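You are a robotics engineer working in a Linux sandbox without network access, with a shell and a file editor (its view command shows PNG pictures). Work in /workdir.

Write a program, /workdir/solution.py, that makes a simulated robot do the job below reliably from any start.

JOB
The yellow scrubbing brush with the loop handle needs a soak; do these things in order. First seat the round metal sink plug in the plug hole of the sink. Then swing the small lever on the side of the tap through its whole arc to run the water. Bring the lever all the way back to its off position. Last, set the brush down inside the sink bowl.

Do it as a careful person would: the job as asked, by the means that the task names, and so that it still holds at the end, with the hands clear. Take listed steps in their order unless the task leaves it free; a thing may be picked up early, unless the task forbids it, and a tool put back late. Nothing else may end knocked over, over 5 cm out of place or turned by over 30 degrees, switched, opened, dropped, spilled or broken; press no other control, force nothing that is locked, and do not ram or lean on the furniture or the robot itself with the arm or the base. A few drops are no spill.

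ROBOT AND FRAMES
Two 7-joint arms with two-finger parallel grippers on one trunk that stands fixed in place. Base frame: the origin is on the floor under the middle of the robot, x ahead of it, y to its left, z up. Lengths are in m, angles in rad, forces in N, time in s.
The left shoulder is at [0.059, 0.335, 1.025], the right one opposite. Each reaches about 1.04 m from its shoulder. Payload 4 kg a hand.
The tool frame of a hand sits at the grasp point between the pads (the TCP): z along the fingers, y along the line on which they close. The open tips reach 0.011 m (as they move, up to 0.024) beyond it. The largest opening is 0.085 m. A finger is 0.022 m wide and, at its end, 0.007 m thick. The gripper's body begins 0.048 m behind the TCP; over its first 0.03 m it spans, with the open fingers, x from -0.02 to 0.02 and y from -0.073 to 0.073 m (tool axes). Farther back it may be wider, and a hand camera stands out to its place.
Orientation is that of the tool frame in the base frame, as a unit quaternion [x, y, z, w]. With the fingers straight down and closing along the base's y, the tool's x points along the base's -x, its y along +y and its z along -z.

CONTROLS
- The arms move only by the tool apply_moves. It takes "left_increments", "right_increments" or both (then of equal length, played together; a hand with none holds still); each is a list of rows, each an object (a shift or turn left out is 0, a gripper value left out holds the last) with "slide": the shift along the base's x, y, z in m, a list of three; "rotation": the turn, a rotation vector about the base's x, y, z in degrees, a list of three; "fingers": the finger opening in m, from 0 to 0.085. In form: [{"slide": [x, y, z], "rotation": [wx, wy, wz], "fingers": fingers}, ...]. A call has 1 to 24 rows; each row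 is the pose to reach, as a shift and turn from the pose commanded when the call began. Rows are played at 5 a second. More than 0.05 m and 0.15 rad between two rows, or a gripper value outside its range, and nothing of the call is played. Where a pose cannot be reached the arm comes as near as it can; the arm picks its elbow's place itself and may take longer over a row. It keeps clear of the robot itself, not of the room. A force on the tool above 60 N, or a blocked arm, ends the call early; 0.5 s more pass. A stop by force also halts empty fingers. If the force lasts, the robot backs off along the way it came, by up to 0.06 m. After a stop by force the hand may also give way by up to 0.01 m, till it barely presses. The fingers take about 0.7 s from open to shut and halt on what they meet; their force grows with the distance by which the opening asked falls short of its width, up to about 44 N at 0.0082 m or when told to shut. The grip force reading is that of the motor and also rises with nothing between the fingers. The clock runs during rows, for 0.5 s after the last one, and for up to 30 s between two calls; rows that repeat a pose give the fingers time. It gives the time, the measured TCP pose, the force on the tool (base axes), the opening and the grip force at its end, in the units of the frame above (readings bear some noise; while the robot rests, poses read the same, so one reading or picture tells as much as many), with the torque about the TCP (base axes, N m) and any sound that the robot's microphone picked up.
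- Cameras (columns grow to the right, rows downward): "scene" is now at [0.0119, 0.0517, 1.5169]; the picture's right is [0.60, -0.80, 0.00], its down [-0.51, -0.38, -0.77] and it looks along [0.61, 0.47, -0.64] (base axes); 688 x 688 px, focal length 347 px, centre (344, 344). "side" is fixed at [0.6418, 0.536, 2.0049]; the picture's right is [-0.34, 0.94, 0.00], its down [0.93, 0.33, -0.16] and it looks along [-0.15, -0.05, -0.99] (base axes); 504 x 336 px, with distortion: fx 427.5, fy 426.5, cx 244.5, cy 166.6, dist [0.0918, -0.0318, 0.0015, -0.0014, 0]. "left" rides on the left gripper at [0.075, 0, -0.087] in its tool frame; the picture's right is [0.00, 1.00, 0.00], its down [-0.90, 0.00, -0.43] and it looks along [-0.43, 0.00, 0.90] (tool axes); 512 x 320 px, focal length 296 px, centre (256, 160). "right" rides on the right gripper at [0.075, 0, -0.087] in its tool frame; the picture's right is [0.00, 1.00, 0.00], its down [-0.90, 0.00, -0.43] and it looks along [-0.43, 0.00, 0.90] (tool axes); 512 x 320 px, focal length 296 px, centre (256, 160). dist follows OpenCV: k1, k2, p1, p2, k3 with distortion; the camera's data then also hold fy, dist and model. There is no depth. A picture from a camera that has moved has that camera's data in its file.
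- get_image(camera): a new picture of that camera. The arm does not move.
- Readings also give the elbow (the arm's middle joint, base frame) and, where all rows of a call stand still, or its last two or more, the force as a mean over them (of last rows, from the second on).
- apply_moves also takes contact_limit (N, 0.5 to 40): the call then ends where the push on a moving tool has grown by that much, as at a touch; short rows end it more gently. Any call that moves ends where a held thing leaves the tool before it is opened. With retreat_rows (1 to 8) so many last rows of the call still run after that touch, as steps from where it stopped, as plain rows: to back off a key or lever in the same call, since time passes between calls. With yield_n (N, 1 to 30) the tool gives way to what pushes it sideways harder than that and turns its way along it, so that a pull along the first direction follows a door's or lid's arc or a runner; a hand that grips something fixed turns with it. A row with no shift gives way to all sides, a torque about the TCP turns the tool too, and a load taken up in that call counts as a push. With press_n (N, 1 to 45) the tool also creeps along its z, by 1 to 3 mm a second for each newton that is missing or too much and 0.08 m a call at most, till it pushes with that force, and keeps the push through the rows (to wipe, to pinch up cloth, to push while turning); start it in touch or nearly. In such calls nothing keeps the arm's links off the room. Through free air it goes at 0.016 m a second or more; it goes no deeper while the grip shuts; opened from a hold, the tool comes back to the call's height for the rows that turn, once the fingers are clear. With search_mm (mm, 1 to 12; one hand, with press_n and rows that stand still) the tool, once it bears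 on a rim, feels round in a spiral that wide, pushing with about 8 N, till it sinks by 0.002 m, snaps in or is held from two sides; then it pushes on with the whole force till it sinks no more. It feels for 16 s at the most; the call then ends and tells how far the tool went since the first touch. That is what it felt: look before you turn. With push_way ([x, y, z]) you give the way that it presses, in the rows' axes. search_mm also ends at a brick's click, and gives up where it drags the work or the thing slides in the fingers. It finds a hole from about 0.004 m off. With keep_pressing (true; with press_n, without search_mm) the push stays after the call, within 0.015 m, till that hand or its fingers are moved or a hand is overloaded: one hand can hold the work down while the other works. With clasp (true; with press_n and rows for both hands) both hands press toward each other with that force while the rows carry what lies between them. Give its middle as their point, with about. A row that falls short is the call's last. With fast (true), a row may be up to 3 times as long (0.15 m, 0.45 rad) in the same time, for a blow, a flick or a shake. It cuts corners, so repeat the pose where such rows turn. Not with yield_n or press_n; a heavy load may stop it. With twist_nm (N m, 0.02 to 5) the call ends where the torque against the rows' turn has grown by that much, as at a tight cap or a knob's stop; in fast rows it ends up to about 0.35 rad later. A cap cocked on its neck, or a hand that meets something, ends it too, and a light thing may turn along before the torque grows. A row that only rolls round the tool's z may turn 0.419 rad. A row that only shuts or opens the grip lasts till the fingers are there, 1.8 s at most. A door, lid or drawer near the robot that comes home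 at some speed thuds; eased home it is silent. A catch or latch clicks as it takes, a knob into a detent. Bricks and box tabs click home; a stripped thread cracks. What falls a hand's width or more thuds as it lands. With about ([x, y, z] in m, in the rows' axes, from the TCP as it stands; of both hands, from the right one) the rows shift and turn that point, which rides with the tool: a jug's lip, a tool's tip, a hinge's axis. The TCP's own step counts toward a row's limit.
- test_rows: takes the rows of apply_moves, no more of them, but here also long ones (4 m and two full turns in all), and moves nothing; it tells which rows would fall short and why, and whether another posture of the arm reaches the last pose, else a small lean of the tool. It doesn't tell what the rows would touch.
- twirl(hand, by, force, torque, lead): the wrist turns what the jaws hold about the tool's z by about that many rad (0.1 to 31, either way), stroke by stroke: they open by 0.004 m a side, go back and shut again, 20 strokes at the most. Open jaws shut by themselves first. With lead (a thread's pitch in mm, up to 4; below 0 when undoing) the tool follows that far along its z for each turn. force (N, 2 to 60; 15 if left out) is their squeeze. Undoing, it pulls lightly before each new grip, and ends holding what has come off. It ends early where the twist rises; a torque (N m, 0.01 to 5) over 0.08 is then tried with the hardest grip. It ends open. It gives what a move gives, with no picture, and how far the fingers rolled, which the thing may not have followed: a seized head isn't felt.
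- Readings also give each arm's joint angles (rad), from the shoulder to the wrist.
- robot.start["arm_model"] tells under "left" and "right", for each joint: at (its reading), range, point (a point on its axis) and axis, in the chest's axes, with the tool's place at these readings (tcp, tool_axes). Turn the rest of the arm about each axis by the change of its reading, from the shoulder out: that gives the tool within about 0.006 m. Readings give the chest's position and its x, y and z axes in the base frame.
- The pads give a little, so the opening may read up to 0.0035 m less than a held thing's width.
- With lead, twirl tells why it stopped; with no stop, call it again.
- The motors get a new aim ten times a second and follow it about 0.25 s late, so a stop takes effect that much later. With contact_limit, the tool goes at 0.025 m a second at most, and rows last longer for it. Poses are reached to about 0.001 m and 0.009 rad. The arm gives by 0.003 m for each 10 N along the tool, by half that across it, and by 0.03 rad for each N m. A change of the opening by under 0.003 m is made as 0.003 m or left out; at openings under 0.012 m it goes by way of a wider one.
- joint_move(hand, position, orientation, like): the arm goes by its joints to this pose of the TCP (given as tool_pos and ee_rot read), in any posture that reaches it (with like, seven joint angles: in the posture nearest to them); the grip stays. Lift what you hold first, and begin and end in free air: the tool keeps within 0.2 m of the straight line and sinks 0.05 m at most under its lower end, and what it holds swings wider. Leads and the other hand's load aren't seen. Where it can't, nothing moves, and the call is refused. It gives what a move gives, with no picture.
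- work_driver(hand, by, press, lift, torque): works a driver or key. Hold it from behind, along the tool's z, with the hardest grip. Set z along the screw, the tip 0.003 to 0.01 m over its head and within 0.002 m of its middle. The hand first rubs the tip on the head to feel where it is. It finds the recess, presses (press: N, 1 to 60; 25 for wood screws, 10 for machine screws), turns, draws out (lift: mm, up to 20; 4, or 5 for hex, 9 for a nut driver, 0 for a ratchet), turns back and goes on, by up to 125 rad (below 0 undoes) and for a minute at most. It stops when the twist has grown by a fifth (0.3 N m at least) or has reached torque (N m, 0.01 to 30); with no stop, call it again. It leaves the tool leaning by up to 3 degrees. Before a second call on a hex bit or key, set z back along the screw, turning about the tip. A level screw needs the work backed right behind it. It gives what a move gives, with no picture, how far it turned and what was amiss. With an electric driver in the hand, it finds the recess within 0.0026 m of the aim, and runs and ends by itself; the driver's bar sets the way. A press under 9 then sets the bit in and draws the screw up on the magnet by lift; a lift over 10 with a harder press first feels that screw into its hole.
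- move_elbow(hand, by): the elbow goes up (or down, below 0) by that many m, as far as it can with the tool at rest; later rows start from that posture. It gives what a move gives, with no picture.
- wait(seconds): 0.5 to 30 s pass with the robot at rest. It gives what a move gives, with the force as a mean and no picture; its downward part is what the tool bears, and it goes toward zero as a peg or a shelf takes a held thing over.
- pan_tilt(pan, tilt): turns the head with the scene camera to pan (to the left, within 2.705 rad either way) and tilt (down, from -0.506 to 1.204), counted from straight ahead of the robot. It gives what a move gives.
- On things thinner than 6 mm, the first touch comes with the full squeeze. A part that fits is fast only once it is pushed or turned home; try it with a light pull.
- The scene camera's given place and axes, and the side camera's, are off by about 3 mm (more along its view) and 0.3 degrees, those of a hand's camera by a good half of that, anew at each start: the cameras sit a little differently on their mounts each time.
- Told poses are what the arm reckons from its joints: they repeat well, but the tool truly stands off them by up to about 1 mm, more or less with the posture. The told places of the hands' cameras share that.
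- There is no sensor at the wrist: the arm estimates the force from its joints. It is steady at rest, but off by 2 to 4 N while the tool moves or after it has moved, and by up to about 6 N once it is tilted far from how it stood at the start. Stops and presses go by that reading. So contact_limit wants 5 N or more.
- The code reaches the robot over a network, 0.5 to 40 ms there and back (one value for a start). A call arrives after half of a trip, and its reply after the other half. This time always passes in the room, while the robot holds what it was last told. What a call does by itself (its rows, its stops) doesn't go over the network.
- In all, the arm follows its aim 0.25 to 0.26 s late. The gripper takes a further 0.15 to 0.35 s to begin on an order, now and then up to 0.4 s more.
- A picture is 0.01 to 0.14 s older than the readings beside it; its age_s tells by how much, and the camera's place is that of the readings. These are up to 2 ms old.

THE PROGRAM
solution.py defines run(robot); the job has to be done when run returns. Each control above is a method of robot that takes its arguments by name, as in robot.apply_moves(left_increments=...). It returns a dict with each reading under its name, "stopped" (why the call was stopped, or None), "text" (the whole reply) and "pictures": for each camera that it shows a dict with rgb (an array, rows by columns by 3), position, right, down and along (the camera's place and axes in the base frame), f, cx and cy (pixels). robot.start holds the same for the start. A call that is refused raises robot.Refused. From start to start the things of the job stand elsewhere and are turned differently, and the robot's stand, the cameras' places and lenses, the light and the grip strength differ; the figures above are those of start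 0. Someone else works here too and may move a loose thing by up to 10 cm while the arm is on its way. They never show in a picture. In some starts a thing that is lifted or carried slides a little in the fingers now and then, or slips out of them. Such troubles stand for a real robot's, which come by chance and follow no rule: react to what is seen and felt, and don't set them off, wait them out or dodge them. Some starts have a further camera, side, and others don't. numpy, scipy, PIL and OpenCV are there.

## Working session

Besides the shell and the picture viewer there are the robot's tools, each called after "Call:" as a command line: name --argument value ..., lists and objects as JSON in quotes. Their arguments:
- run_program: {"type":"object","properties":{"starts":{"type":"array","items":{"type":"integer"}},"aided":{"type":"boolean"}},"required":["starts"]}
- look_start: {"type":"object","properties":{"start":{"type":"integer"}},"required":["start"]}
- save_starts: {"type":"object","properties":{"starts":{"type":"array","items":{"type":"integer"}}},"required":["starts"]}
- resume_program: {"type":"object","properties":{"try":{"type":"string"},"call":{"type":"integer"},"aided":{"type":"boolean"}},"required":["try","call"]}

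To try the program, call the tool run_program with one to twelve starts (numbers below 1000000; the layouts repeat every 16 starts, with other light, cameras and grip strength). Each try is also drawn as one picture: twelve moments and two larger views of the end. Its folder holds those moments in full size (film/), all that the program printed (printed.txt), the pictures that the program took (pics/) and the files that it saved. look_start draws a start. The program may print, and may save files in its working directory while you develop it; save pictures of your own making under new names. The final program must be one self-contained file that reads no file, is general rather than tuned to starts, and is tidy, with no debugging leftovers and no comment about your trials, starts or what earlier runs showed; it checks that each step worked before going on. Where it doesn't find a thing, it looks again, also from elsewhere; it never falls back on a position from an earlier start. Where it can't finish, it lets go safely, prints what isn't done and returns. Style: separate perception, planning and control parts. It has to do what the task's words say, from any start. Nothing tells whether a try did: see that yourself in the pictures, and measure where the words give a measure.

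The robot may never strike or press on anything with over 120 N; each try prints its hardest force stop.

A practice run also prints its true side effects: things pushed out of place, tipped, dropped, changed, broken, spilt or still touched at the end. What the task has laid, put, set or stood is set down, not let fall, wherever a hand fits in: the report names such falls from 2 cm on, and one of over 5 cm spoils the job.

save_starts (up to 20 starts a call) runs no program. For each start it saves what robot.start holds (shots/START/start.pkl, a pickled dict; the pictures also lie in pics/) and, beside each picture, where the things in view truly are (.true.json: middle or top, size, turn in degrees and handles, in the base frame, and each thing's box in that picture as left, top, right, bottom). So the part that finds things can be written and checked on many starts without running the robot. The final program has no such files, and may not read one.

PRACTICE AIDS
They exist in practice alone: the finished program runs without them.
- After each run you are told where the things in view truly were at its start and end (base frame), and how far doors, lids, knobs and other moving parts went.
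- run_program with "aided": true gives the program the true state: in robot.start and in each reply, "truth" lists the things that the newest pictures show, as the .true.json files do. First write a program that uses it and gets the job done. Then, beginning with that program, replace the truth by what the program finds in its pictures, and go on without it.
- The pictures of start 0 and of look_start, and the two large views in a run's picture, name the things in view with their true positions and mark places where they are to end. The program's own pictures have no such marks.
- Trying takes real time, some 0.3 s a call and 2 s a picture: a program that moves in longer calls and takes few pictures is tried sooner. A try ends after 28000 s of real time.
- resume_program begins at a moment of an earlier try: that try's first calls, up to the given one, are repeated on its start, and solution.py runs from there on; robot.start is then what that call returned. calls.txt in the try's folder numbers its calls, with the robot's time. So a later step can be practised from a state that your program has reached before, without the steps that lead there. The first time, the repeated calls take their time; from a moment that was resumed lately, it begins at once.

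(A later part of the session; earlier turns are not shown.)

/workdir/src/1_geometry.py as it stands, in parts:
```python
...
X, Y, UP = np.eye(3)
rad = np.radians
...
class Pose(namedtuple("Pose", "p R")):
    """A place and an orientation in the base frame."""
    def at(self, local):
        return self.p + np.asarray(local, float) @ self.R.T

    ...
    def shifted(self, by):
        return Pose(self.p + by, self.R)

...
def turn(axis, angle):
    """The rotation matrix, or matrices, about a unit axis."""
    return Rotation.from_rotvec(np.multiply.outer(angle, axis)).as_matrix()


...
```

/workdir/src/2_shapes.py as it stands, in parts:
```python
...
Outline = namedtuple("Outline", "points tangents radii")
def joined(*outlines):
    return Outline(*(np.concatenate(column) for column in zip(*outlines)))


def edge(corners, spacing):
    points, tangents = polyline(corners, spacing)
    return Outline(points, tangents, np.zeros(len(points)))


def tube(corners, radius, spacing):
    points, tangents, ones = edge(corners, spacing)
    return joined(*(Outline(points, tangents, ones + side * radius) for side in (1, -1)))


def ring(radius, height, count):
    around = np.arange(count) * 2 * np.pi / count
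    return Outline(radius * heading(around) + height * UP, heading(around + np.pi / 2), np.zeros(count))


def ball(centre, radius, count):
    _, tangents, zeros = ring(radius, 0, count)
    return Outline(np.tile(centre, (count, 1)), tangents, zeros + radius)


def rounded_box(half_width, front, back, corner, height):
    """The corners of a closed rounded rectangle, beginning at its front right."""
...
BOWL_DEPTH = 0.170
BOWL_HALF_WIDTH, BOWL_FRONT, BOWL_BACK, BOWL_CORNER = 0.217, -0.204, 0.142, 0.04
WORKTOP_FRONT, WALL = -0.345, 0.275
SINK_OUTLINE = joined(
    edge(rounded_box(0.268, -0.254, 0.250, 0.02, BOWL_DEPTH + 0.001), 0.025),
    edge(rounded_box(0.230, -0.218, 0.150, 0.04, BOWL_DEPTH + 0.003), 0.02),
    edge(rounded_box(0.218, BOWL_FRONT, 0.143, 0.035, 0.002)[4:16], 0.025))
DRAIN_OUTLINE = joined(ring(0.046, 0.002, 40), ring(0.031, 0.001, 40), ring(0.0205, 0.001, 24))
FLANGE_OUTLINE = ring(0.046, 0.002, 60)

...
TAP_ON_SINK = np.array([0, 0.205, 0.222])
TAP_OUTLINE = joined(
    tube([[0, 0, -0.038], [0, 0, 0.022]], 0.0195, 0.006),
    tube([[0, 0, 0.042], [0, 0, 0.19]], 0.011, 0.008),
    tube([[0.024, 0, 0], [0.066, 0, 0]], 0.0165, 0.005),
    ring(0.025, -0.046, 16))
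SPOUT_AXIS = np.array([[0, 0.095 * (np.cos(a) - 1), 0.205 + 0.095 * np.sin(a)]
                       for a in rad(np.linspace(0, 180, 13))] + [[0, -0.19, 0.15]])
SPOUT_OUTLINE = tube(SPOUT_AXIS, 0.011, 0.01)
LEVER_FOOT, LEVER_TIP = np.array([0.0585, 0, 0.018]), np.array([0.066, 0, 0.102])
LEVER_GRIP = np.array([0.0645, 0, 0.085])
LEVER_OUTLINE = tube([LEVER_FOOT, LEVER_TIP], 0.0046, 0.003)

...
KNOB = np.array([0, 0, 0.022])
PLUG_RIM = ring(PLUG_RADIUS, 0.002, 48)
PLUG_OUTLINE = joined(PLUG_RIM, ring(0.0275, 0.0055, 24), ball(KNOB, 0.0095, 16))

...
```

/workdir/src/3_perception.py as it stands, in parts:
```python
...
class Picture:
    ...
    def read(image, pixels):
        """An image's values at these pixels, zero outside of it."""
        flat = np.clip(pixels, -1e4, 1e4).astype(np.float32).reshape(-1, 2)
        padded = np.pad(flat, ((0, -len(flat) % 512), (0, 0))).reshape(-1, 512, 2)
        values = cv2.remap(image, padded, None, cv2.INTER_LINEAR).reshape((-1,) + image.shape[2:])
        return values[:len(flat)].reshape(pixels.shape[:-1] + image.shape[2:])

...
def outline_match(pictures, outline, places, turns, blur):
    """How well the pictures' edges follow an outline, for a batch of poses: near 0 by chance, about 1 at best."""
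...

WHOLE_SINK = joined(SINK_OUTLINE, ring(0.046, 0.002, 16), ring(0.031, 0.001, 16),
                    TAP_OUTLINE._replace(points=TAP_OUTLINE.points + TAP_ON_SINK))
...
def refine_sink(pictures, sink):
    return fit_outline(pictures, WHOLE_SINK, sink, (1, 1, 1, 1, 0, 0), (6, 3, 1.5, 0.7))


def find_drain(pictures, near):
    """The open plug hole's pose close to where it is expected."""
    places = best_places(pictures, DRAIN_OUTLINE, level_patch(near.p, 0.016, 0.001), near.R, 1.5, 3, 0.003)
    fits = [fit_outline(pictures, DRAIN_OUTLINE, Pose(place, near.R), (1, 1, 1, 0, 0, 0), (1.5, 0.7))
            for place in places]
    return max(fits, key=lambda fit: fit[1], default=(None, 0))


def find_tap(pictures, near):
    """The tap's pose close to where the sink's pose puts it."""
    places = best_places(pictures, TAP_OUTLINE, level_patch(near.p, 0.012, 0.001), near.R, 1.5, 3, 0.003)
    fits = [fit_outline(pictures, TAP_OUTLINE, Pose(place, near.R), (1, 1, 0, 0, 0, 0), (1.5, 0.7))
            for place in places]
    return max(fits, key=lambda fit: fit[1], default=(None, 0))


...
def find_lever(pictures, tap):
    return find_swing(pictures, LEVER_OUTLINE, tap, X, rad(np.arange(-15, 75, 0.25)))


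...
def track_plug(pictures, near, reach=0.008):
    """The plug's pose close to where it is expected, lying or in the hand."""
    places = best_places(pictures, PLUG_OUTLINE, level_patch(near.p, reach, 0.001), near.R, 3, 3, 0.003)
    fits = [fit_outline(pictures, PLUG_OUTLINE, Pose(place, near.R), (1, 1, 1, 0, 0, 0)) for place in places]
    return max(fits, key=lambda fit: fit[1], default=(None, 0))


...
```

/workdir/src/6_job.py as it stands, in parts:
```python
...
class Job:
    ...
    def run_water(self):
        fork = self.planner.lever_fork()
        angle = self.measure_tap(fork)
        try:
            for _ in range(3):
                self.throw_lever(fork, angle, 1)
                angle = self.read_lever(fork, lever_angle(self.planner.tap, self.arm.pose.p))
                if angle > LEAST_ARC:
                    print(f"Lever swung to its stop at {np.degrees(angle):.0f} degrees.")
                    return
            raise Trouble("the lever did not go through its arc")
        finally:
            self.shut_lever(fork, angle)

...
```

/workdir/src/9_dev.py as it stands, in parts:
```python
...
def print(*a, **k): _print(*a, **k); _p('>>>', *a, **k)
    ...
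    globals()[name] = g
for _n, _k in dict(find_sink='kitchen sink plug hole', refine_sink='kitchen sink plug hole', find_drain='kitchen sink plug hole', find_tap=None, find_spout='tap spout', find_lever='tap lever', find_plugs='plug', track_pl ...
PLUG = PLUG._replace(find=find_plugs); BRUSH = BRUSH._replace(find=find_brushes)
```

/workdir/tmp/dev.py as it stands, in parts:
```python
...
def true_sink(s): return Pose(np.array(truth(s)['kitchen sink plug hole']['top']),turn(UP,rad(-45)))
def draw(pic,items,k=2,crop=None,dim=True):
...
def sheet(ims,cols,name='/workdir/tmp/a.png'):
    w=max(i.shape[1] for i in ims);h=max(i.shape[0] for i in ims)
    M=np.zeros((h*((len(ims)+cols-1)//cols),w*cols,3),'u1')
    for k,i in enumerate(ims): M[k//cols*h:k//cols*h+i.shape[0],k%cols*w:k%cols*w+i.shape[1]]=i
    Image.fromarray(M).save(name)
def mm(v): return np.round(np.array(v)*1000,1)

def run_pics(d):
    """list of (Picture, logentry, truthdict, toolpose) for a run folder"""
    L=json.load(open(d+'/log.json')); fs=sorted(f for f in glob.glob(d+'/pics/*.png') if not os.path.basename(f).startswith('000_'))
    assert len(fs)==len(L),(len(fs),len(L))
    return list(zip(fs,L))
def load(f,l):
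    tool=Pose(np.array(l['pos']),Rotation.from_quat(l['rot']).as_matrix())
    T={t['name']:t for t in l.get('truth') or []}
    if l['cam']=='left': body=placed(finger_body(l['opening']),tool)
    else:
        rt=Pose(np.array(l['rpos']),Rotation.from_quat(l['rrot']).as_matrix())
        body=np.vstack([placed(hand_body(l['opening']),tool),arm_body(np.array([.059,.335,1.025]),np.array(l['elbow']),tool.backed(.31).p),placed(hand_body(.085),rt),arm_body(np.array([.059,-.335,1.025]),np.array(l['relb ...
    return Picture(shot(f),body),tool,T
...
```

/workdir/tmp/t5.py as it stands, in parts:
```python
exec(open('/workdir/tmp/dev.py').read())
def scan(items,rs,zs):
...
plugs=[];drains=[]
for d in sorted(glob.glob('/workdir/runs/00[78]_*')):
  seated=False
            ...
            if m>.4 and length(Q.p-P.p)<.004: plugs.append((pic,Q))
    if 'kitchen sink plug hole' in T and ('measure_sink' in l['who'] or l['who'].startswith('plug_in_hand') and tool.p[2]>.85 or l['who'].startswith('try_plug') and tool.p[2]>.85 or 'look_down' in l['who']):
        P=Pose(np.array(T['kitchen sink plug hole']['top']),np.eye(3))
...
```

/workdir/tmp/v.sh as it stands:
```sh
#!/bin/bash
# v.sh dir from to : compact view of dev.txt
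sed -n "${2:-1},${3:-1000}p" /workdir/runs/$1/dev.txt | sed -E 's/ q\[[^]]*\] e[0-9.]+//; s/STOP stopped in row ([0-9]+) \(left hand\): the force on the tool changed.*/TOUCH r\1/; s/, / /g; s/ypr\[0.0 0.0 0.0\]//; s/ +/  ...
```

View /workdir/tmp/a.png

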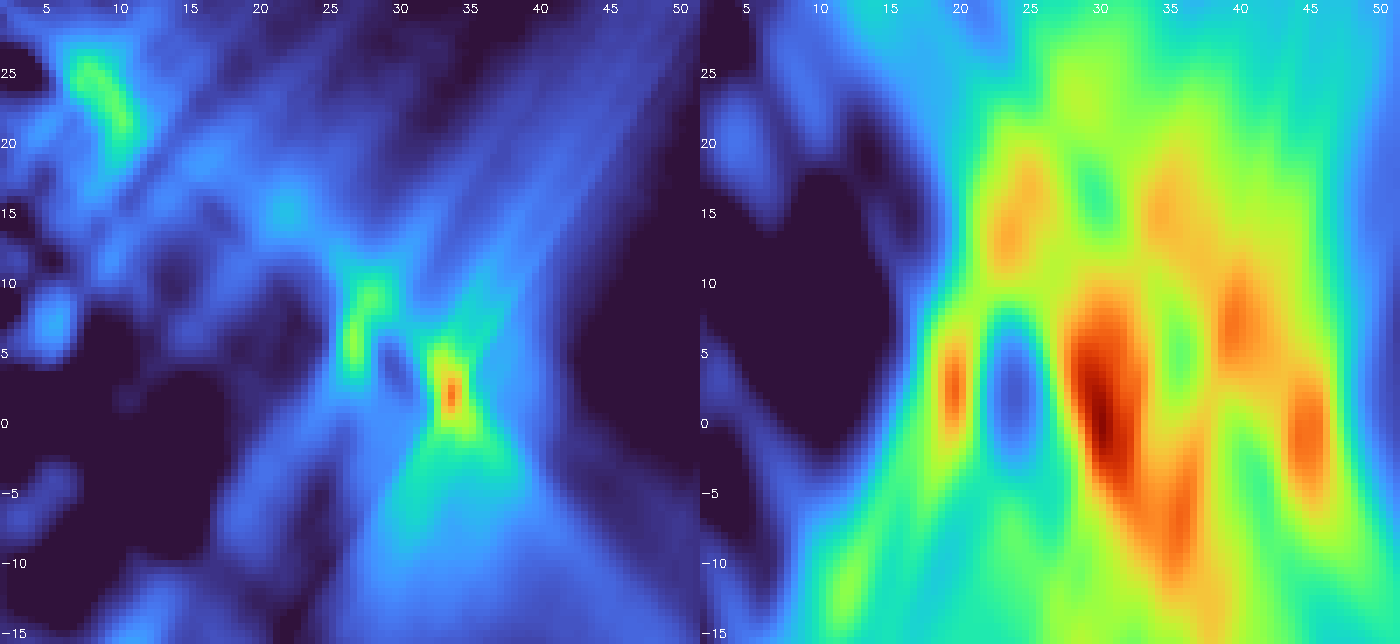

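```bash
cd /workdir && python3 - <<'E'
s=open('src/2_shapes.py').read()
s=s.replace("""DRAIN_OUTLINE = joined(ring(0.046, 0.002, 40), ring(0.031, 0.001, 40), ring(0.0205, 0.001, 24))
FLANGE_OUTLINE = ring(0.046, 0.002, 60)""","""FLANGE_OUTLINE = ring(0.045, 0, 40)
DRAIN_OUTLINE = joined(FLANGE_OUTLINE, ring(0.0303, 0.001, 40), ring(0.02, 0.002, 24))""")
s=s.replace("PLUG_OUTLINE = joined(PLUG_RIM, ring(0.0275, 0.0055, 24), ball(KNOB, 0.0095, 16))","PLUG_OUTLINE = joined(PLUG_RIM, ring(0.027, 0.006, 24), ring(0.01, 0.022, 16))")
s=s.replace('''def ball(centre, radius, count):
    _, tangents, zeros = ring(radius, 0, count)
    return Outline(np.tile(centre, (count, 1)), tangents, zeros + radius)


''','')
open('src/2_shapes.py','w').write(s)
s=open('src/3_perception.py').read()
s=s.replace("ring(0.046, 0.002, 16), ring(0.031, 0.001, 16)","ring(0.045, 0, 16), ring(0.0303, 0.001, 16)")
open('src/3_perception.py','w').write(s)
E
cat > tmp/t6.py <<'E'
exec(open('/workdir/tmp/dev.py').read())
items=[];taps=[]
for d in sorted(glob.glob('/workdir/runs/00[78]_*')):
  s=int(d.split('start')[1]); S=true_sink(s)
  for f,l in run_pics(d):
    if l['cam']!='left': continue
    if 'measure_sink' in l['who']: items.append((load(f,l)[0],S))
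    if 'measure_' in l['who'] or 'read_lever' in l['who']:
        pic,tool,T=load(f,l); taps.append((pic,Pose(S.at(TAP_ON_SINK),S.R),rad(T['tap lever']['now']) if 'tap lever' in T else 0,l['who']))
ims=[]
def heat(M,xs,zs,label):
    im=cv2.resize(cv2.applyColorMap(np.uint8(np.clip(M,0,1)*255),cv2.COLORMAP_TURBO)[...,::-1],(420,240),interpolation=0).copy()
    cv2.putText(im,label,(0,235),0,.5,(255,255,255))
    from scipy.ndimage import maximum_filter
    print(label,[(float(mm(xs[j])),float(mm(zs[i])),float(M[i,j].round(2))) for i,j in zip(*np.where((M==maximum_filter(M,5))&(M>.45)))])
    ims.append(im)
def scan(label,mk,xs,zs):
    M=np.zeros((len(zs),len(xs)))
    for pic,S in items:
        for j,x in enumerate(xs): M[:,j]+=outline_match([pic],edge(mk(x),.01),S.p+zs[:,None]*UP,S.R,.7)
    heat(M/len(items),xs,zs,label)
zt=np.arange(.185,.155,-.001); zf=np.arange(.02,-.01,-.001)
scan('right top',lambda x:[[x,-.17,0],[x,.1,0]],np.arange(.21,.28,.001),zt)
scan('left top',lambda x:[[-x,-.1,0],[-x,.1,0]],np.arange(.21,.28,.001),zt)
scan('back top',lambda y:[[-.17,y,0],[.17,y,0]],np.arange(.135,.29,.001),zt)
scan('front top',lambda y:[[-.1,-y,0],[.17,-y,0]],np.arange(.2,.27,.001),zt)
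scan('right floor',lambda x:[[x,-.15,0],[x,.1,0]],np.arange(.18,.24,.001),zf)
scan('left floor',lambda x:[[-x,-.15,0],[-x,.1,0]],np.arange(.18,.24,.001),zf)
scan('back floor',lambda y:[[-.17,y,0],[.17,y,0]],np.arange(.11,.17,.001),zf)
ims=[]
for pic,S in items[:2]: ims.append(draw(pic,[(WHOLE_SINK,S,(255,0,0))],1.5))
for pic,Tp,a,w in taps[2:6]: ims.append(draw(pic,[(TAP_OUTLINE,Tp,(255,0,0)),(LEVER_OUTLINE,Pose(Tp.p,Tp.R@turn(X,a)),(0,255,0)),(SPOUT_OUTLINE,Pose(Tp.p,Tp.R@turn(UP,rad(20))),(0,255,0))],1.5))
sheet(ims,2)
E
python3 tmp/t6.py
```

```text
right top [(251.0, 184.0, 0.92), (246.0, 179.0, 0.89), (226.0, 174.0, 0.93), (268.0, 171.0, 0.9), (253.0, 169.0, 0.81), (234.0, 168.0, 0.89), (270.0, 168.0, 0.9), (231.0, 165.0, 0.85), (265.0, 164.0, 0.91), (241.0, 156.0, 0.82), (278.0, 156.0, 0.73)]
left top []
back top [(218.0, 185.0, 0.61), (227.0, 180.0, 0.61), (236.0, 180.0, 0.67), (244.0, 176.0, 0.67), (267.0, 173.0, 0.69), (255.0, 170.0, 0.67), (154.0, 169.0, 0.88), (157.0, 167.0, 0.89), (279.0, 167.0, 0.69), (247.0, 166.0, 0.58), (160.0, 165.0, 0.89), (163.0, 163.0, 0.89), (287.0, 163.0, 0.69), (266.0, 156.0, 0.6)]
front top []
right floor [(195.0, 20.0, 0.66), (212.0, 4.0, 1.09), (201.0, -9.0, 0.52)]
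left floor [(210.0, 17.0, 0.53), (211.0, 13.0, 0.54), (212.0, 8.0, 0.54), (213.0, 5.0, 0.54), (214.0, -1.0, 0.53), (215.0, -5.0, 0.53), (216.0, -9.0, 0.53)]
back floor [(129.0, 16.0, 0.93), (135.0, 9.0, 0.94), (113.0, 2.0, 0.48), (141.0, 2.0, 0.95), (117.0, -3.0, 0.48), (147.0, -5.0, 0.95), (121.0, -8.0, 0.48), (150.0, -9.0, 0.95)]
```

View /workdir/tmp/a.png

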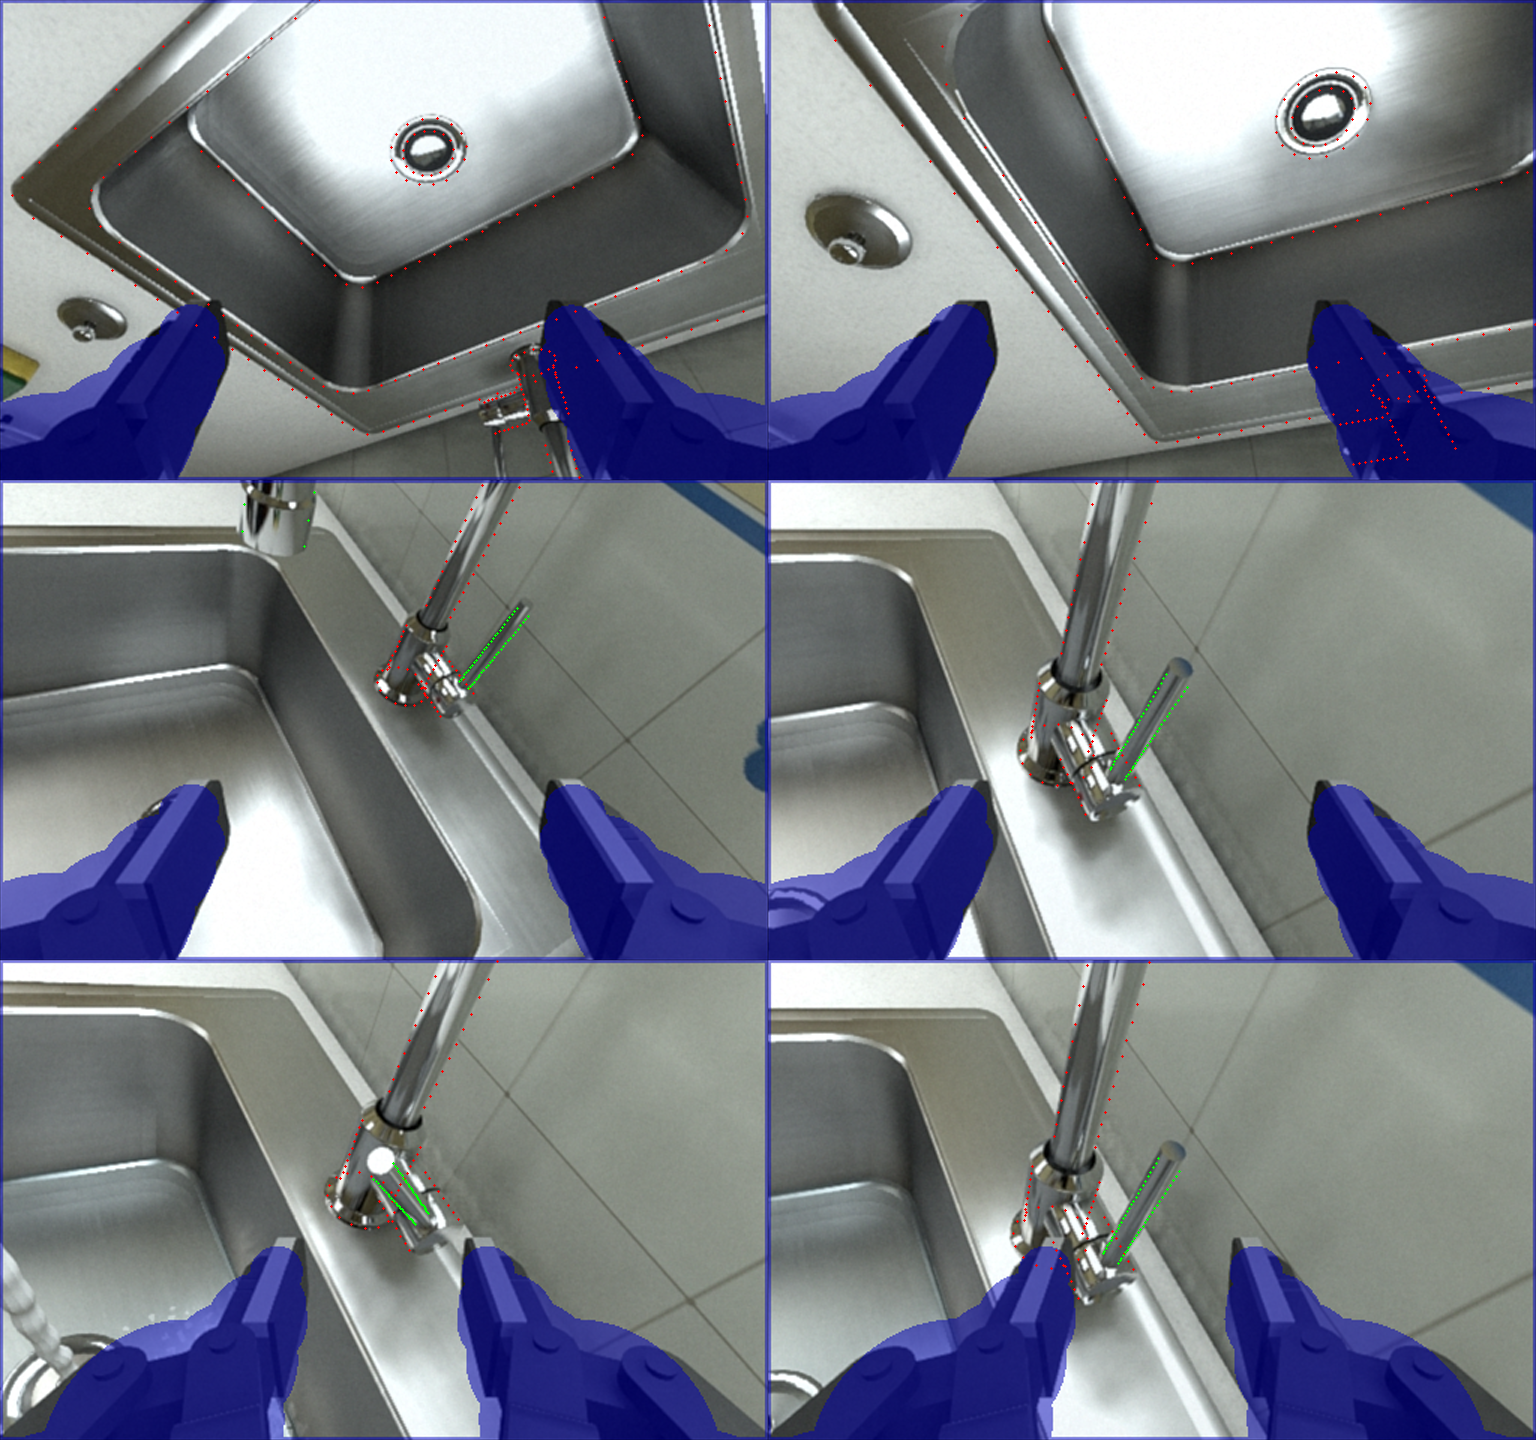

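```bash
cd /workdir && cat > tmp/t7.py <<'E'
exec(open('/workdir/tmp/dev.py').read())
items=[];taps=[]
for d in sorted(glob.glob('/workdir/runs/00[78]_*')):
  s=int(d.split('start')[1]); S=true_sink(s)
  for f,l in run_pics(d):
    if l['cam']!='left': continue
    pic,tool,T=load(f,l)
    if 'measure' in l['who'] or 'look_down' in l['who'] or tool.p[2]>1.03: items.append((pic,S))
    if 'measure_tap' in l['who'] or 'read_lever' in l['who']: taps.append((pic,Pose(S.at(TAP_ON_SINK),S.R),rad(T['tap lever']['now'])))
def tune(name,mk,x0,data,step=.002):
    def sc(rows): 
        out=[]
        for r in rows:
            o=mk(*r); out.append(np.mean([outline_match([p],o,S.p[None],S.R,blur)[0] for p,S in data]))
        return out
    x=np.array(x0,float)
    for blur in (1.5,.7):
        m0=sc([x0])[0]
        for st in (step,step/2,step/4):
          for _ in range(4):
            for i in range(len(x)):
                c=[x+k*st*np.eye(len(x))[i] for k in (0,-1,1)]; v=sc(c); x=c[int(np.argmax(v))]
    print(name,x.round(4).tolist(),round(m0,3),round(max(v),3))
tune('outer',lambda a,b,c,d,e:edge(rounded_box(a,b,c,d,e),.02),[.268,-.254,.25,.02,.171],items)
tune('inner',lambda a,b,c,d,e:edge(rounded_box(a,b,c,d,e),.02),[.23,-.218,.15,.04,.173],items)
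tune('floor',lambda a,b,c,d,e:edge(rounded_box(a,b,c,d,e),.02),[.213,-.2,.141,.035,.003],items)
D=[(p,S) for p,S,a in taps]
tune('body',lambda r,y:tube([[0,y,-.038],[0,y,.022]],r,.006),[.0195,0],D,.001)
tune('tube',lambda r,y:tube([[0,y,.042],[0,y,.19]],r,.006),[.011,0],D,.001)
tune('hub',lambda r,y,z:tube([[.024,y,z],[.066,y,z]],r,.005),[.0165,0,0],D,.001)
tune('foot',lambda r,z:ring(r,z,20),[.025,-.046],D,.001)
tune('collar',lambda r,z:ring(r,z,20),[.014,.037],D,.001)
D=[(p,Pose(S.p,S.R@turn(X,a))) for p,S,a in taps]
tune('lever',lambda r,a,b,c,d:tube([[a,c,.018],[b,d,.102]],r,.003),[.0046,.0585,.066,0,0],D,.001)
E
python3 tmp/t7.py; grep -h "refine_sink\|find_tap\|find_sink" runs/008*/dev.txt | cut -c1-130
```

```text
outer [0.2675, -0.252, 0.2545, 0.019, 0.171] 0.274 0.34
inner [0.234, -0.2155, 0.155, 0.0495, 0.169] 0.252 0.343
floor [0.213, -0.2035, 0.1405, 0.04, 0.003] 0.385 0.391
body [0.0195, 0.002] 0.22 0.278
tube [0.0095, 0.0015] 0.619 0.657
hub [0.0173, 0.001, 0.0012] 0.311 0.405
foot [0.0268, -0.0503] 0.193 0.296
collar [0.0148, 0.0322] -0.024 0.166
lever [0.0034, 0.0605, 0.0682, -0.001, -0.003] 0.467 0.559
    = find_sink [0.4033, 0.7719, 0.734] ypr[-44.6, 0.0, 0.0] m=0.70 ERR [5.3, 5.9, -6.0] yaw -45.0 tilt None (1.3s)
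    = refine_sink [0.3986, 0.7663, 0.739] ypr[-44.7, 0.0, 0.0] m=0.73 ERR [0.6, 0.3, -1.0] yaw -45.0 tilt None (0.1s)
    = find_tap [0.5434, 0.9111, 0.961] ypr[-44.7, 0.0, 0.0] m=0.56  (0.1s)
    = find_sink [0.406, 0.7725, 0.7331] ypr[-45.0, 0.0, 0.0] m=0.74 ERR [8.0, 6.5, -6.9] yaw -45.0 tilt None (1.1s)
    = refine_sink [0.3966, 0.7644, 0.7417] ypr[-44.6, 0.0, 0.0] m=0.72 ERR [-1.4, -1.6, 1.7] yaw -45.0 tilt None (0.1s)
    = find_tap [0.5424, 0.9088, 0.9637] ypr[-44.6, 0.0, 0.0] m=0.56  (0.1s)
    = find_sink [0.3636, 0.7958, 0.7343] ypr[-45.1, 0.0, 0.0] m=0.68 ERR [0.6, -5.2, -5.7] yaw -45.0 tilt None (1.2s)
    = refine_sink [0.3622, 0.7996, 0.7384] ypr[-44.5, 0.0, 0.0] m=0.76 ERR [-0.8, -1.4, -1.6] yaw -45.0 tilt None (0.1s)
    = find_tap [0.509, 0.9444, 0.9604] ypr[-44.5, 0.0, 0.0] m=0.55  (0.1s)
    = find_sink [0.3961, 0.7782, 0.7278] ypr[-43.9, 0.0, 0.0] m=0.68 ERR [-1.9, 12.2, -12.2] yaw -45.0 tilt None (1.2s)
    = refine_sink [0.3972, 0.7641, 0.7404] ypr[-44.7, 0.0, 0.0] m=0.69 ERR [-0.8, -1.9, 0.4] yaw -45.0 tilt None (0.1s)
    = find_tap [0.5439, 0.9079, 0.9624] ypr[-44.7, 0.0, 0.0] m=0.53  (0.1s)
    = find_sink [0.406, 0.7655, 0.7311] ypr[-44.7, 0.0, 0.0] m=0.75 ERR [8.0, -0.5, -8.9] yaw -45.0 tilt None (1.3s)
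    = refine_sink [0.4023, 0.7688, 0.7381] ypr[-45.3, 0.0, 0.0] m=0.78 ERR [4.3, 2.8, -1.9] yaw -45.0 tilt None (0.1s)
    = find_tap [0.5475, 0.909, 0.9601] ypr[-45.3, 0.0, 0.0] m=0.56  (0.1s)
    = find_sink [0.403, 0.7643, 0.7252] ypr[-45.0, 0.0, 0.0] m=0.69 ERR [5.0, -1.7, -14.8] yaw -45.0 tilt None (1.3s)
    = refine_sink [0.3998, 0.7669, 0.7365] ypr[-45.1, 0.0, 0.0] m=0.79 ERR [1.8, 0.9, -3.5] yaw -45.0 tilt None (0.1s)
    = find_tap [0.5459, 0.9121, 0.9585] ypr[-45.1, 0.0, 0.0] m=0.53  (0.1s)
```

```bash
cd /workdir && python3 - <<'E'
s=open('src/2_shapes.py').read()
s=s.replace("BOWL_HALF_WIDTH, BOWL_FRONT, BOWL_BACK, BOWL_CORNER = 0.217, -0.204, 0.142, 0.04","BOWL_HALF_WIDTH, BOWL_FRONT, BOWL_BACK, BOWL_CORNER = 0.214, -0.2035, 0.141, 0.04")
s=s.replace("rounded_box(0.268, -0.254, 0.250, 0.02, BOWL_DEPTH + 0.001)","rounded_box(0.2675, -0.253, 0.254, 0.02, BOWL_DEPTH + 0.001)")
s=s.replace("rounded_box(0.230, -0.218, 0.150, 0.04, BOWL_DEPTH + 0.003)","rounded_box(0.233, -0.2165, 0.154, 0.048, BOWL_DEPTH)")
s=s.replace("rounded_box(0.218, BOWL_FRONT, 0.143, 0.035, 0.002)","rounded_box(BOWL_HALF_WIDTH, BOWL_FRONT, BOWL_BACK, BOWL_CORNER, 0.003)")
s=s.replace("[0, 0, 0.19]], 0.011, 0.008)","[0, 0, 0.19]], 0.01, 0.008)").replace("0.0165, 0.005)","0.017, 0.005)").replace("ring(0.025, -0.046, 16)","ring(0.0265, -0.05, 16)")
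s=s.replace("tube(SPOUT_AXIS, 0.011, 0.01)","tube(SPOUT_AXIS, 0.01, 0.01)")
s=s.replace("np.array([0.0585, 0, 0.018]), np.array([0.066, 0, 0.102])","np.array([0.0595, 0, 0.018]), np.array([0.067, 0, 0.102])").replace("0.0046, 0.003","0.004, 0.003").replace("LEVER_GRIP = np.array([0.0645,","LEVER_GRIP = np.array([0.0655,")
open('src/2_shapes.py','w').write(s)
E
for s in 1 2 3 4 5 6; do echo S$s; tmp/v.sh 008_start$s | grep -E "throw_lever<(run_water|shut_lever<)|press_down|resists|feel<try_plug" | grep -v "release\|feel<throw" | sed -E 's/^ *\[[0-9]+\] t[0-9.]+ //; s/<[a-z_<]*//' | tr '\n' ';' | sed 's/throw_lever/L/g; s/nudge/n/g; s/op0.0/o/g; s/0\././g'; echo; done; tmp/v.sh 008_start2 | grep -c .
```

```text
S1
feel [.3973 .7653 .7773] F[-.3 1.4 -.2] o2 TOUCH r8;n [.3975 .7658 .7758] F[-3.6 -4.2 2.7] o2 ;n [.3981 .7658 .773] F[-7.9 -9.1 38.3] o2 ;n [.3981 .7658 .773] F[-8.5 -1.0 41.6] o2 ;n [.3982 .7658 .773] F[.2 2.3 .8] o2 ;n [.3981 .7655 .7732] F[2.0 4.4 -4.4] o2 ;n [.398 .7655 .7733] F[1.7 2.2 .6] o2 ;n [.3978 .7655 .7729] F[-3.5 -3.8 23.3] o2 ;n [.3977 .7655 .7729] F[-7.6 -9.5 43.7] o2 ;n [.3978 .7655 .7729] F[1.0 2.5 .1] o2 ;L [.5934 .8188 1.0663] F[-2.8 4.1 -1.5] o452 ;L [.5638 .8349 1.0395] F[3.6 7.4 2.3] o272 ;L [.55 .8196 1.0259] F[-1.3 5.2 -1.8] o264 TOUCH r17;L [.5512 .811 1.0205] F[-.3 5.4 -2.0] o268 TOUCH r11;L [.5348 .7965 .9728] F[-3.7 3.4 -.3] o264 ;L [.5357 .7974 .9817] F[-4.4 2.3 -2.2] o264 ;L [.5431 .7423 1.0066] F[-3.1 4.6 -2.8] o452 ;L [.5377 .7526 1.0035] F[-2.8 3.3 -1.5] o452 ;L [.57 .8528 1.0443] F[-11.6 -1.4 -2.2] o276 ;L [.5902 .8785 1.0476] F[-6.1 1.5 .1] o268 TOUCH r18;L [.5911 .8921 1.0458] F[-15.9 1.5 -1.0] o3 ;L [.5894 .8839 1.0468] F[-9.0 8.7 -.6] o268 ;
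S2
feel [.3949 .7657 .7801] F[.3 1.9 -.2] o209 TOUCH r9;n [.3954 .7665 .7779] F[-5.2 -3.7 19.4] o209 ;n [.3963 .7666 .7733] F[-6.2 -6.1 33.8] o209 ;n [.3963 .7666 .7732] F[-7.9 -8.5 42.4] o209 ;n [.3964 .7666 .7732] F[2.0 2.9 .8] o209 ;n [.3962 .7664 .7733] F[3.3 3.8 -4.1] o209 ;n [.3962 .7663 .7733] F[2.7 2.3 .9] o209 ;n [.396 .7664 .7732] F[-2.7 -3.0 24.1] o209 ;n [.396 .7664 .7732] F[-7.1 -8.5 42.5] o209 ;n [.3961 .7664 .7732] F[2.2 2.7 1.2] o209 ;L [.5939 .8179 1.069] F[.9 .8 -1.0] o448 ;L [.5628 .8343 1.042] F[5.3 1.1 4.3] o27 ;L [.5479 .8185 1.029] F[3.0 .3 1.0] o262 TOUCH r17;L [.5488 .8087 1.0249] F[3.8 .2 -.7] o262 TOUCH r11;L [.5361 .7979 1.0] F[.9 .8 -.9] o258 ;L [.5321 .7939 .9748] F[1.3 -.2 -.4] o258 ;L [.5328 .7945 .9855] F[2.1 -.1 -.7] o258 ;L [.5398 .7401 1.0096] F[.8 -.2 -1.0] o448 ;L [.5371 .7496 1.0054] F[1.0 -.5 .5] o448 ;L [.5709 .8493 1.046] F[-6.1 -3.9 .2] o27 ;L [.5907 .876 1.0495] F[.2 .4 -.2] o281 TOUCH r19;L [.5894 .8838 1.0487] F[-2.6 -1.5 -1.0] o27 TOUCH r5;L [.5862 .878 1.0492] F[1.6 -.3 .3] o262 ;
S3
feel [.3632 .8021 .777] F[.7 -1.5 .3] o203 TOUCH r8;n [.3637 .8028 .7745] F[-2.4 -5.4 18.6] o203 ;n [.3638 .8029 .7728] F[-4.0 -1.8 37.4] o203 ;n [.3638 .8029 .7727] F[-5.0 -12.2 42.2] o203 ;n [.3638 .8029 .7727] F[3.2 .9 -.5] o203 ;n [.3637 .8028 .7729] F[4.1 3.0 -7.0] o203 ;n [.3637 .8028 .7729] F[3.1 1.4 -.5] o203 ;n [.3636 .8028 .7727] F[-2.1 -5.4 21.8] o203 ;n [.3636 .8028 .7727] F[-6.8 -12.5 42.4] o203 ;n [.3637 .8028 .7727] F[2.2 2.2 -.7] o203 ;L [.5602 .8526 1.0659] F[-.9 .2 -1.7] o452 ;L [.5298 .8692 1.0387] F[4.3 1.7 3.5] o277 ;L [.5172 .8488 1.0198] F[1.4 2.0 -1.0] o269 TOUCH r18;L [.5184 .8396 1.0138] F[2.4 .0 -2.3] o269 TOUCH r12;L [.5036 .8281 .9692] F[-.7 1.1 -2.7] o265 ;L [.5049 .8298 .9783] F[-.9 .6 -3.4] o265 ;L [.5117 .7746 1.0021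] F[-.5 .3 -2.6] o452 ;L [.5035 .7858 1.0006] F[-1.4 1.8 -3.1] o452 ;L [.5365 .8842 1.0428] F[-6.8 -3.8 -1.7] o277 ;L [.5555 .9108 1.0461] F[-3.6 -2.3 -2.1] o273 TOUCH r18;L [.5555 .9223 1.0443] F[-15.3 -5.3 -.1] o312 ;L [.5549 .9133 1.0454] F[-3.8 2.0 -2.3] o269 ;
S4
feel [.3969 .7649 .779] F[-.4 -.1 -.8] o207 TOUCH r9;n [.3971 .7649 .7776] F[-4.0 -5.3 19.7] o207 ;n [.3979 .7653 .7733] F[-4.3 -8.3 34.7] o207 ;n [.3979 .7653 .7733] F[-5.7 -1.4 41.9] o207 ;n [.398 .7653 .7733] F[3.4 2.2 -.8] o207 ;n [.397 .7647 .7736] F[2.2 2.0 -3.6] o207 ;n [.397 .7647 .7736] F[1.9 1.8 .9] o207 ;n [.3969 .7647 .7733] F[-3.3 -4.8 25.1] o207 ;n [.3969 .7647 .7733] F[-6.9 -9.5 42.0] o207 ;n [.3969 .7647 .7733] F[1.9 1.8 1.0] o207 ;L [.5957 .8164 1.0677] F[2.2 .0 .2] o448 ;L [.565 .8325 1.0409] F[6.9 1.1 2.5] o268 ;L [.5513 .8128 1.0238] F[2.6 .0 -.8] o26 TOUCH r18;L [.5514 .8061 1.0198] F[3.5 .4 .8] o264 TOUCH r10;L [.5368 .7926 .9729] F[1.5 .5 -.2] o26 ;L [.5376 .7935 .982] F[2.1 -.7 -1.7] o26 ;L [.5437 .7388 1.0067] F[2.6 .4 -1.0] o448 ;L [.5389 .7493 1.0038] F[1.1 -.3 -.4] o448 ;L [.5728 .8495 1.0451] F[-6.5 -3.6 -2.6] o268 ;L [.5907 .8734 1.0483] F[-.3 -.5 .6] o264 TOUCH r17;L [.5897 .8825 1.0477] F[-2.5 -.8 1.5] o264 TOUCH r6;L [.586 .8772 1.0481] F[1.6 1.3 -1.1] o26 ;
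S5
feel [.4031 .7678 .7765] F[.4 .8 1.0] o203 TOUCH r7;n [.4033 .7684 .7751] F[-2.9 -4.4 21.1] o203 ;n [.4038 .7683 .7731] F[-4.5 -8.4 39.3] o203 ;n [.4038 .7683 .7731] F[-5.2 -9.5 42.7] o203 ;n [.4038 .7683 .7731] F[4.0 2.5 .5] o203 ;n [.4031 .7681 .7734] F[3.5 3.8 -4.6] o203 ;n [.4031 .7681 .7734] F[2.4 1.8 1.5] o203 ;n [.403 .7679 .7731] F[-2.7 -4.4 23.7] o203 ;n [.403 .7679 .7731] F[-6.8 -9.9 43.9] o203 ;n [.403 .7679 .7731] F[2.4 2.1 1.8] o203 ;L [.5972 .8158 1.0651] F[-1.3 1.0 1.2] o448 ;L [.5674 .832 1.0381] F[6.1 3.6 5.8] o264 ;L [.5535 .8118 1.0189] F[1.7 2.4 1.1] o26 TOUCH r18;L [.5371 .7977 .9706] F[-1.0 2.0 1.0] o256 ;L [.5379 .7984 .9794] F[-3.1 .9 1.2] o256 ;L [.5436 .7443 1.0041] F[-2.3 2.8 .8] o448 ;L [.5407 .7505 1.0015] F[-1.4 4.3 .9] o448 ;L [.5751 .8494 1.0426] F[-8.3 -3.2 -1.3] o268 ;L [.591 .8736 1.0458] F[-2.3 .4 -.4] o26 TOUCH r16;L [.5897 .8828 1.0452] F[-5.2 .2 1.8] o26 TOUCH r7;L [.5863 .8772 1.046] F[-1.4 1.9 1.1] o256 ;
S6
feel [.3988 .7672 .7752] F[.5 1.8 .9] o205 TOUCH r8;n [.3989 .7677 .7737] F[-2.7 -3.0 21.7] o205 ;n [.3992 .7679 .7724] F[-6.4 -8.7 42.1] o201 ;n [.3992 .7678 .7724] F[4.0 4.5 .2] o201 ;n [.3992 .7678 .7724] F[3.7 4.2 -3.6] o201 ;n [.3992 .7679 .7724] F[2.8 2.9 1.7] o201 ;n [.3991 .7679 .7724] F[-2.2 -3.4 25.5] o201 ;n [.3991 .7678 .7723] F[-6.3 -8.6 44.2] o201 ;n [.3991 .7679 .7723] F[3.4 3.7 1.4] o201 ;L [.5955 .8202 1.0636] F[-1.4 3.6 1.2] o452 ;L [.5661 .8361 1.037] F[5.7 4.8 4.7] o274 ;L [.5514 .8213 1.0241] F[.8 5.0 .8] o262 TOUCH r17;L [.5527 .8129 1.0201] F[3.1 2.1 1.2] o27 TOUCH r10;L [.54 .8027 .9964] F[-1.5 4.3 .6] o262 ;L [.5353 .7981 .9703] F[.2 2.3 1.9] o262 ;L [.5364 .7989 .9806] F[-1.1 2.6 2.8] o262 ;L [.5429 .7446 1.0049] F[.2 2.3 1.3] o452 ;L [.5399 .7536 1.0014] F[-.4 3.5 1.3] o452 ;L [.572 .8528 1.0411]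 F[-7.1 -1.0 .8] o274 ;L [.5911 .8779 1.0446] F[-2.9 2.2 -.1] o27 TOUCH r17;L [.5932 .8927 1.0435] F[-13.6 1.0 4.5] o293 ;L [.5903 .8853 1.044] F[-3.6 6.2 1.8] o27 ;
114
```

```bash
cd /workdir && cat > tmp/t8.py <<'E'
exec(open('/workdir/tmp/dev.py').read())
for s in range(16):
    st=pickle.load(open(f'/workdir/shots/{s}/start.pkl','rb')); print(s,np.round(st['left_elbow'],2),np.round(st['left_tool_pos'],2),np.round(st['left_joint angles'],1),np.round(st['right_tool_pos'],2),np.round(st['chest position'],2),np.round(st['head pan, tilt'],2))
for d in sorted(glob.glob('/workdir/runs/00[78]_*')):
  s=int(d.split('start')[1]); R=[(load(f,l),l['who']) for f,l in run_pics(d) if l['cam']=='left']
  sink,m=refine_sink([p[0] for p,w in R if 'measure_sink' in w],true_sink(s)); out=f'{s} sink {mm(sink.p-true_sink(s).p)} {m:.2f}'
  tap,m=find_tap([p[0] for p,w in R if 'measure_tap' in w],Pose(sink.at(TAP_ON_SINK),sink.R)); out+=f' tap {mm((tap.p-true_sink(s).at(TAP_ON_SINK))@sink.R)} {m:.2f} lever'
  for (pic,tool,T),w in R:
    if 'measure_tap' in w or 'read_lever' in w:
        a,m=find_lever([pic],tap)
        b=max((find_lever([pic],tap.shifted(dy*tap.R[:,1])) for dy in np.arange(-.004,.0041,.001)),key=lambda x:x[1])
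        out+=f" | {np.degrees(a)-T['tap lever']['now']:.1f} {m:.2f} / {np.degrees(b[0])-T['tap lever']['now']:.1f} {b[1]:.2f}"
  print(out); out='    '
  for (pic,tool,T),w in R:
    if w.startswith(('try_plug','plug_at_hole')):
        P=Pose(np.array(T['plug']['centre'])-[0,0,.0135],np.eye(3)); q,m=track_plug([pic],P); out+=f'{P.p[2]:.2f}:{mm(q.p-P.p)} {m:.2f} '
        if P.p[2]>.83:
            h,m=find_drain([pic],sink); out+=f'drain {mm(h.p-true_sink(s).p)} {m:.2f} '
  print(out)
E
python3 tmp/t8.py
```

```text
0 [0.07 0.34 1.44] [0.36 0.45 1.16] [-0.2  0.   0.2  1.5 -0.   1.6 -2.7] [0.38 0.02 1.22] [ 0.   -0.    1.02] [0.65 0.69]
1 [0.13 0.32 1.44] [0.39 0.49 1.16] [ 0.2  0.2  0.8  1.4 -0.1  1.7 -2.6] [0.37 0.06 1.16] [-0.    0.    1.02] [0.7  0.84]
2 [0.03 0.3  1.44] [0.3  0.46 1.21] [-0.9 -0.1 -0.3  1.4 -0.   1.8 -2.6] [0.38 0.01 1.22] [ 0.   -0.    1.02] [0.78 0.66]
3 [0.05 0.34 1.44] [0.34 0.42 1.21] [-0.1 -0.   0.2  1.3  0.   1.8 -2.8] [0.46 0.06 1.16] [ 0.   -0.    1.02] [0.79 0.82]
4 [0.13 0.35 1.44] [0.39 0.52 1.16] [-0.1  0.2  0.5  1.3 -0.1  1.7 -2.5] [0.46 0.06 1.16] [-0.    0.    1.02] [0.86 0.74]
5 [0.13 0.34 1.44] [0.4  0.49 1.16] [-0.1  0.2  0.4  1.3 -0.1  1.7 -2.6] [0.37 0.06 1.16] [-0.   -0.    1.02] [0.79 0.78]
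6 [0.09 0.34 1.45] [0.36 0.49 1.16] [-0.1  0.1  0.4  1.4 -0.   1.6 -2.6] [0.38 0.03 1.16] [0.   0.   1.02] [0.67 0.76]
7 [0.05 0.33 1.45] [0.36 0.41 1.16] [-0.3 -0.  -0.   1.5 -0.   1.6 -2.9] [0.46 0.02 1.16] [-0.    0.    1.02] [0.69 0.63]
8 [0.05 0.33 1.45] [0.34 0.42 1.2 ] [-0.3 -0.   0.1  1.4  0.   1.8 -2.8] [0.46 0.02 1.16] [-0.   -0.    1.02] [0.66 0.66]
9 [0.05 0.34 1.45] [0.34 0.42 1.22] [-0.1 -0.   0.2  1.3  0.   1.8 -2.8] [0.46 0.04 1.16] [0.   0.   1.02] [0.75 0.82]
10 [0.03 0.32 1.44] [0.3  0.45 1.23] [-0.5 -0.1  0.   1.3  0.   1.9 -2.7] [0.46 0.01 1.16] [-0.    0.    1.02] [0.66 0.77]
11 [0.12 0.34 1.44] [0.39 0.49 1.16] [ 0.   0.1  0.6  1.4 -0.1  1.7 -2.6] [0.46 0.06 1.16] [0.   0.   1.02] [0.65 0.64]
12 [0.12 0.34 1.44] [0.39 0.49 1.16] [ 0.   0.1  0.6  1.4 -0.1  1.7 -2.6] [0.46 0.04 1.16] [-0.    0.    1.02] [0.76 0.55]
13 [0.03 0.32 1.44] [0.31 0.45 1.23] [-0.4 -0.1  0.1  1.3  0.   1.9 -2.7] [0.38 0.   1.23] [ 0.   -0.    1.02] [0.63 0.84]
14 [0.04 0.33 1.44] [0.34 0.43 1.2 ] [-0.4 -0.  -0.   1.4  0.   1.8 -2.8] [0.46 0.05 1.16] [ 0.   -0.    1.02] [0.62 0.86]
15 [0.05 0.33 1.44] [0.34 0.42 1.22] [-0.2 -0.   0.1  1.3  0.   1.8 -2.8] [0.37 0.05 1.2 ] [-0.    0.    1.02] [0.69 0.77]
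0 sink [-4.  -2.4 -0.9] 0.87 tap [-1.6  1.4 -0.9] 0.53 lever | 4.2 0.75 / 4.2 0.75 | 3.0 0.68 / 4.5 0.71 | 2.2 0.53 / 0.2 0.65 | 3.0 0.69 / 4.5 0.70
    0.85:[-3.8  0.   1.2] 0.61 drain [-1.6 -0.1 -3.6] 1.03 0.77:[-1.6 -0.3 -0.2] 0.68 0.74:[-3.8  0.3  0.3] 0.64 0.74:[-1.1 -0.1 -0.6] 0.69 0.85:[-2.6  0.3  0.2] 0.63 drain [-1.6  0.1 -4. ] 1.03 0.77:[-1.6  0.4  0.5] 0.65 0.75:[-2.8  0.2 -0.2] 0.65 0.74:[-5.7  0.   4.1] 0.70 
1 sink [ 0.9 -0.3 -0.7] 0.86 tap [ 0.2  0.7 -0.7] 0.55 lever | 4.2 0.81 / 2.8 0.82 | 2.2 0.69 / 4.5 0.77 | 3.2 0.55 / 1.8 0.58 | 2.0 0.70 / 4.2 0.74
    0.85:[ 1.7  0.6 -2.4] 0.59 drain [ 1.5  0.2 -0.4] 1.00 0.79:[ 1.9  0.5 -1.1] 0.68 0.75:[ 1.4 -0.5 -1.4] 0.60 0.74:[-5.   0.   6.3] 0.66 
2 sink [-2.4 -1.5  2.7] 0.86 tap [ 2.1 -2.3  2.7] 0.56 lever | 4.2 0.85 / 3.5 0.85 | 2.0 0.66 / 4.8 0.74 | 2.5 0.61 / 2.5 0.61 | 1.8 0.72 / 4.0 0.79
    0.85:[-2.3  2.1  4. ] 0.59 drain [-2.4  1.5  4.4] 1.02 0.79:[-1.6  2.   4.6] 0.68 0.75:[-3.2  1.8  3.8] 0.64 0.74:[-9.8  2.5 15.2] 0.63 
3 sink [-2.5 -1.2  0.2] 0.88 tap [ 2.8 -0.8  0.2] 0.57 lever | 4.8 0.81 / 3.7 0.81 | 2.8 0.73 / 4.2 0.78 | 3.0 0.59 / 3.0 0.59 | 2.8 0.74 / 5.0 0.79
    0.85:[-1.3 -0.2  1.5] 0.63 drain [-0.6  0.  -2.6] 0.96 0.78:[-0.3 -0.2  1.7] 0.68 0.75:[-2.1 -1.2  1.8] 0.57 0.74:[-1.5 -0.4  2.3] 0.79 
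4 sink [-2.7 -1.8  3.3] 0.78 tap [ 4.5 -2.3  3.3] 0.59 lever | 5.0 0.82 / 3.2 0.83 | 2.2 0.68 / 4.5 0.74 | 3.5 0.52 / 1.5 0.58 | 4.0 0.74 / 4.8 0.75
    0.85:[-4.4 -1.5  3.4] 0.54 drain [-3.6 -1.5  3.4] 1.00 0.78:[-3.1 -1.4  3.9] 0.65 0.75:[-5.  -0.5  4.6] 0.62 0.74:[-1.7 -1.2  2.2] 0.72 
5 sink [2.4 3.1 0.6] 0.86 tap [6.  1.2 0.6] 0.55 lever | 4.0 0.87 / 3.2 0.88 | 3.0 0.77 / 4.5 0.80 | 3.8 0.48 / 2.5 0.50 | 3.0 0.78 / 3.7 0.80
    0.85:[2.  2.3 1.3] 0.64 drain [ 4.5  3.2 -4.6] 1.06 0.78:[3.4 2.5 0.8] 0.73 0.75:[0.9 2.4 1.3] 0.68 0.74:[-5.   1.5 15.3] 0.65 
6 sink [-0.3  0.9 -1.3] 0.90 tap [ 2.2  2.7 -1.3] 0.59 lever | 4.0 0.79 / 3.2 0.79 | 3.0 0.71 / 4.5 0.74 | 3.0 0.62 / 3.0 0.62 | 3.1 0.74 / 3.9 0.74
    0.85:[ 0.6  2.5 -2.1] 0.65 drain [ 0.3  2.4 -1. ] 1.01 0.78:[ 0.5  1.6 -1.3] 0.69 0.75:[ 0.   1.7 -1.8] 0.59 0.74:[-0.4  2.1  0. ] 0.77 
```

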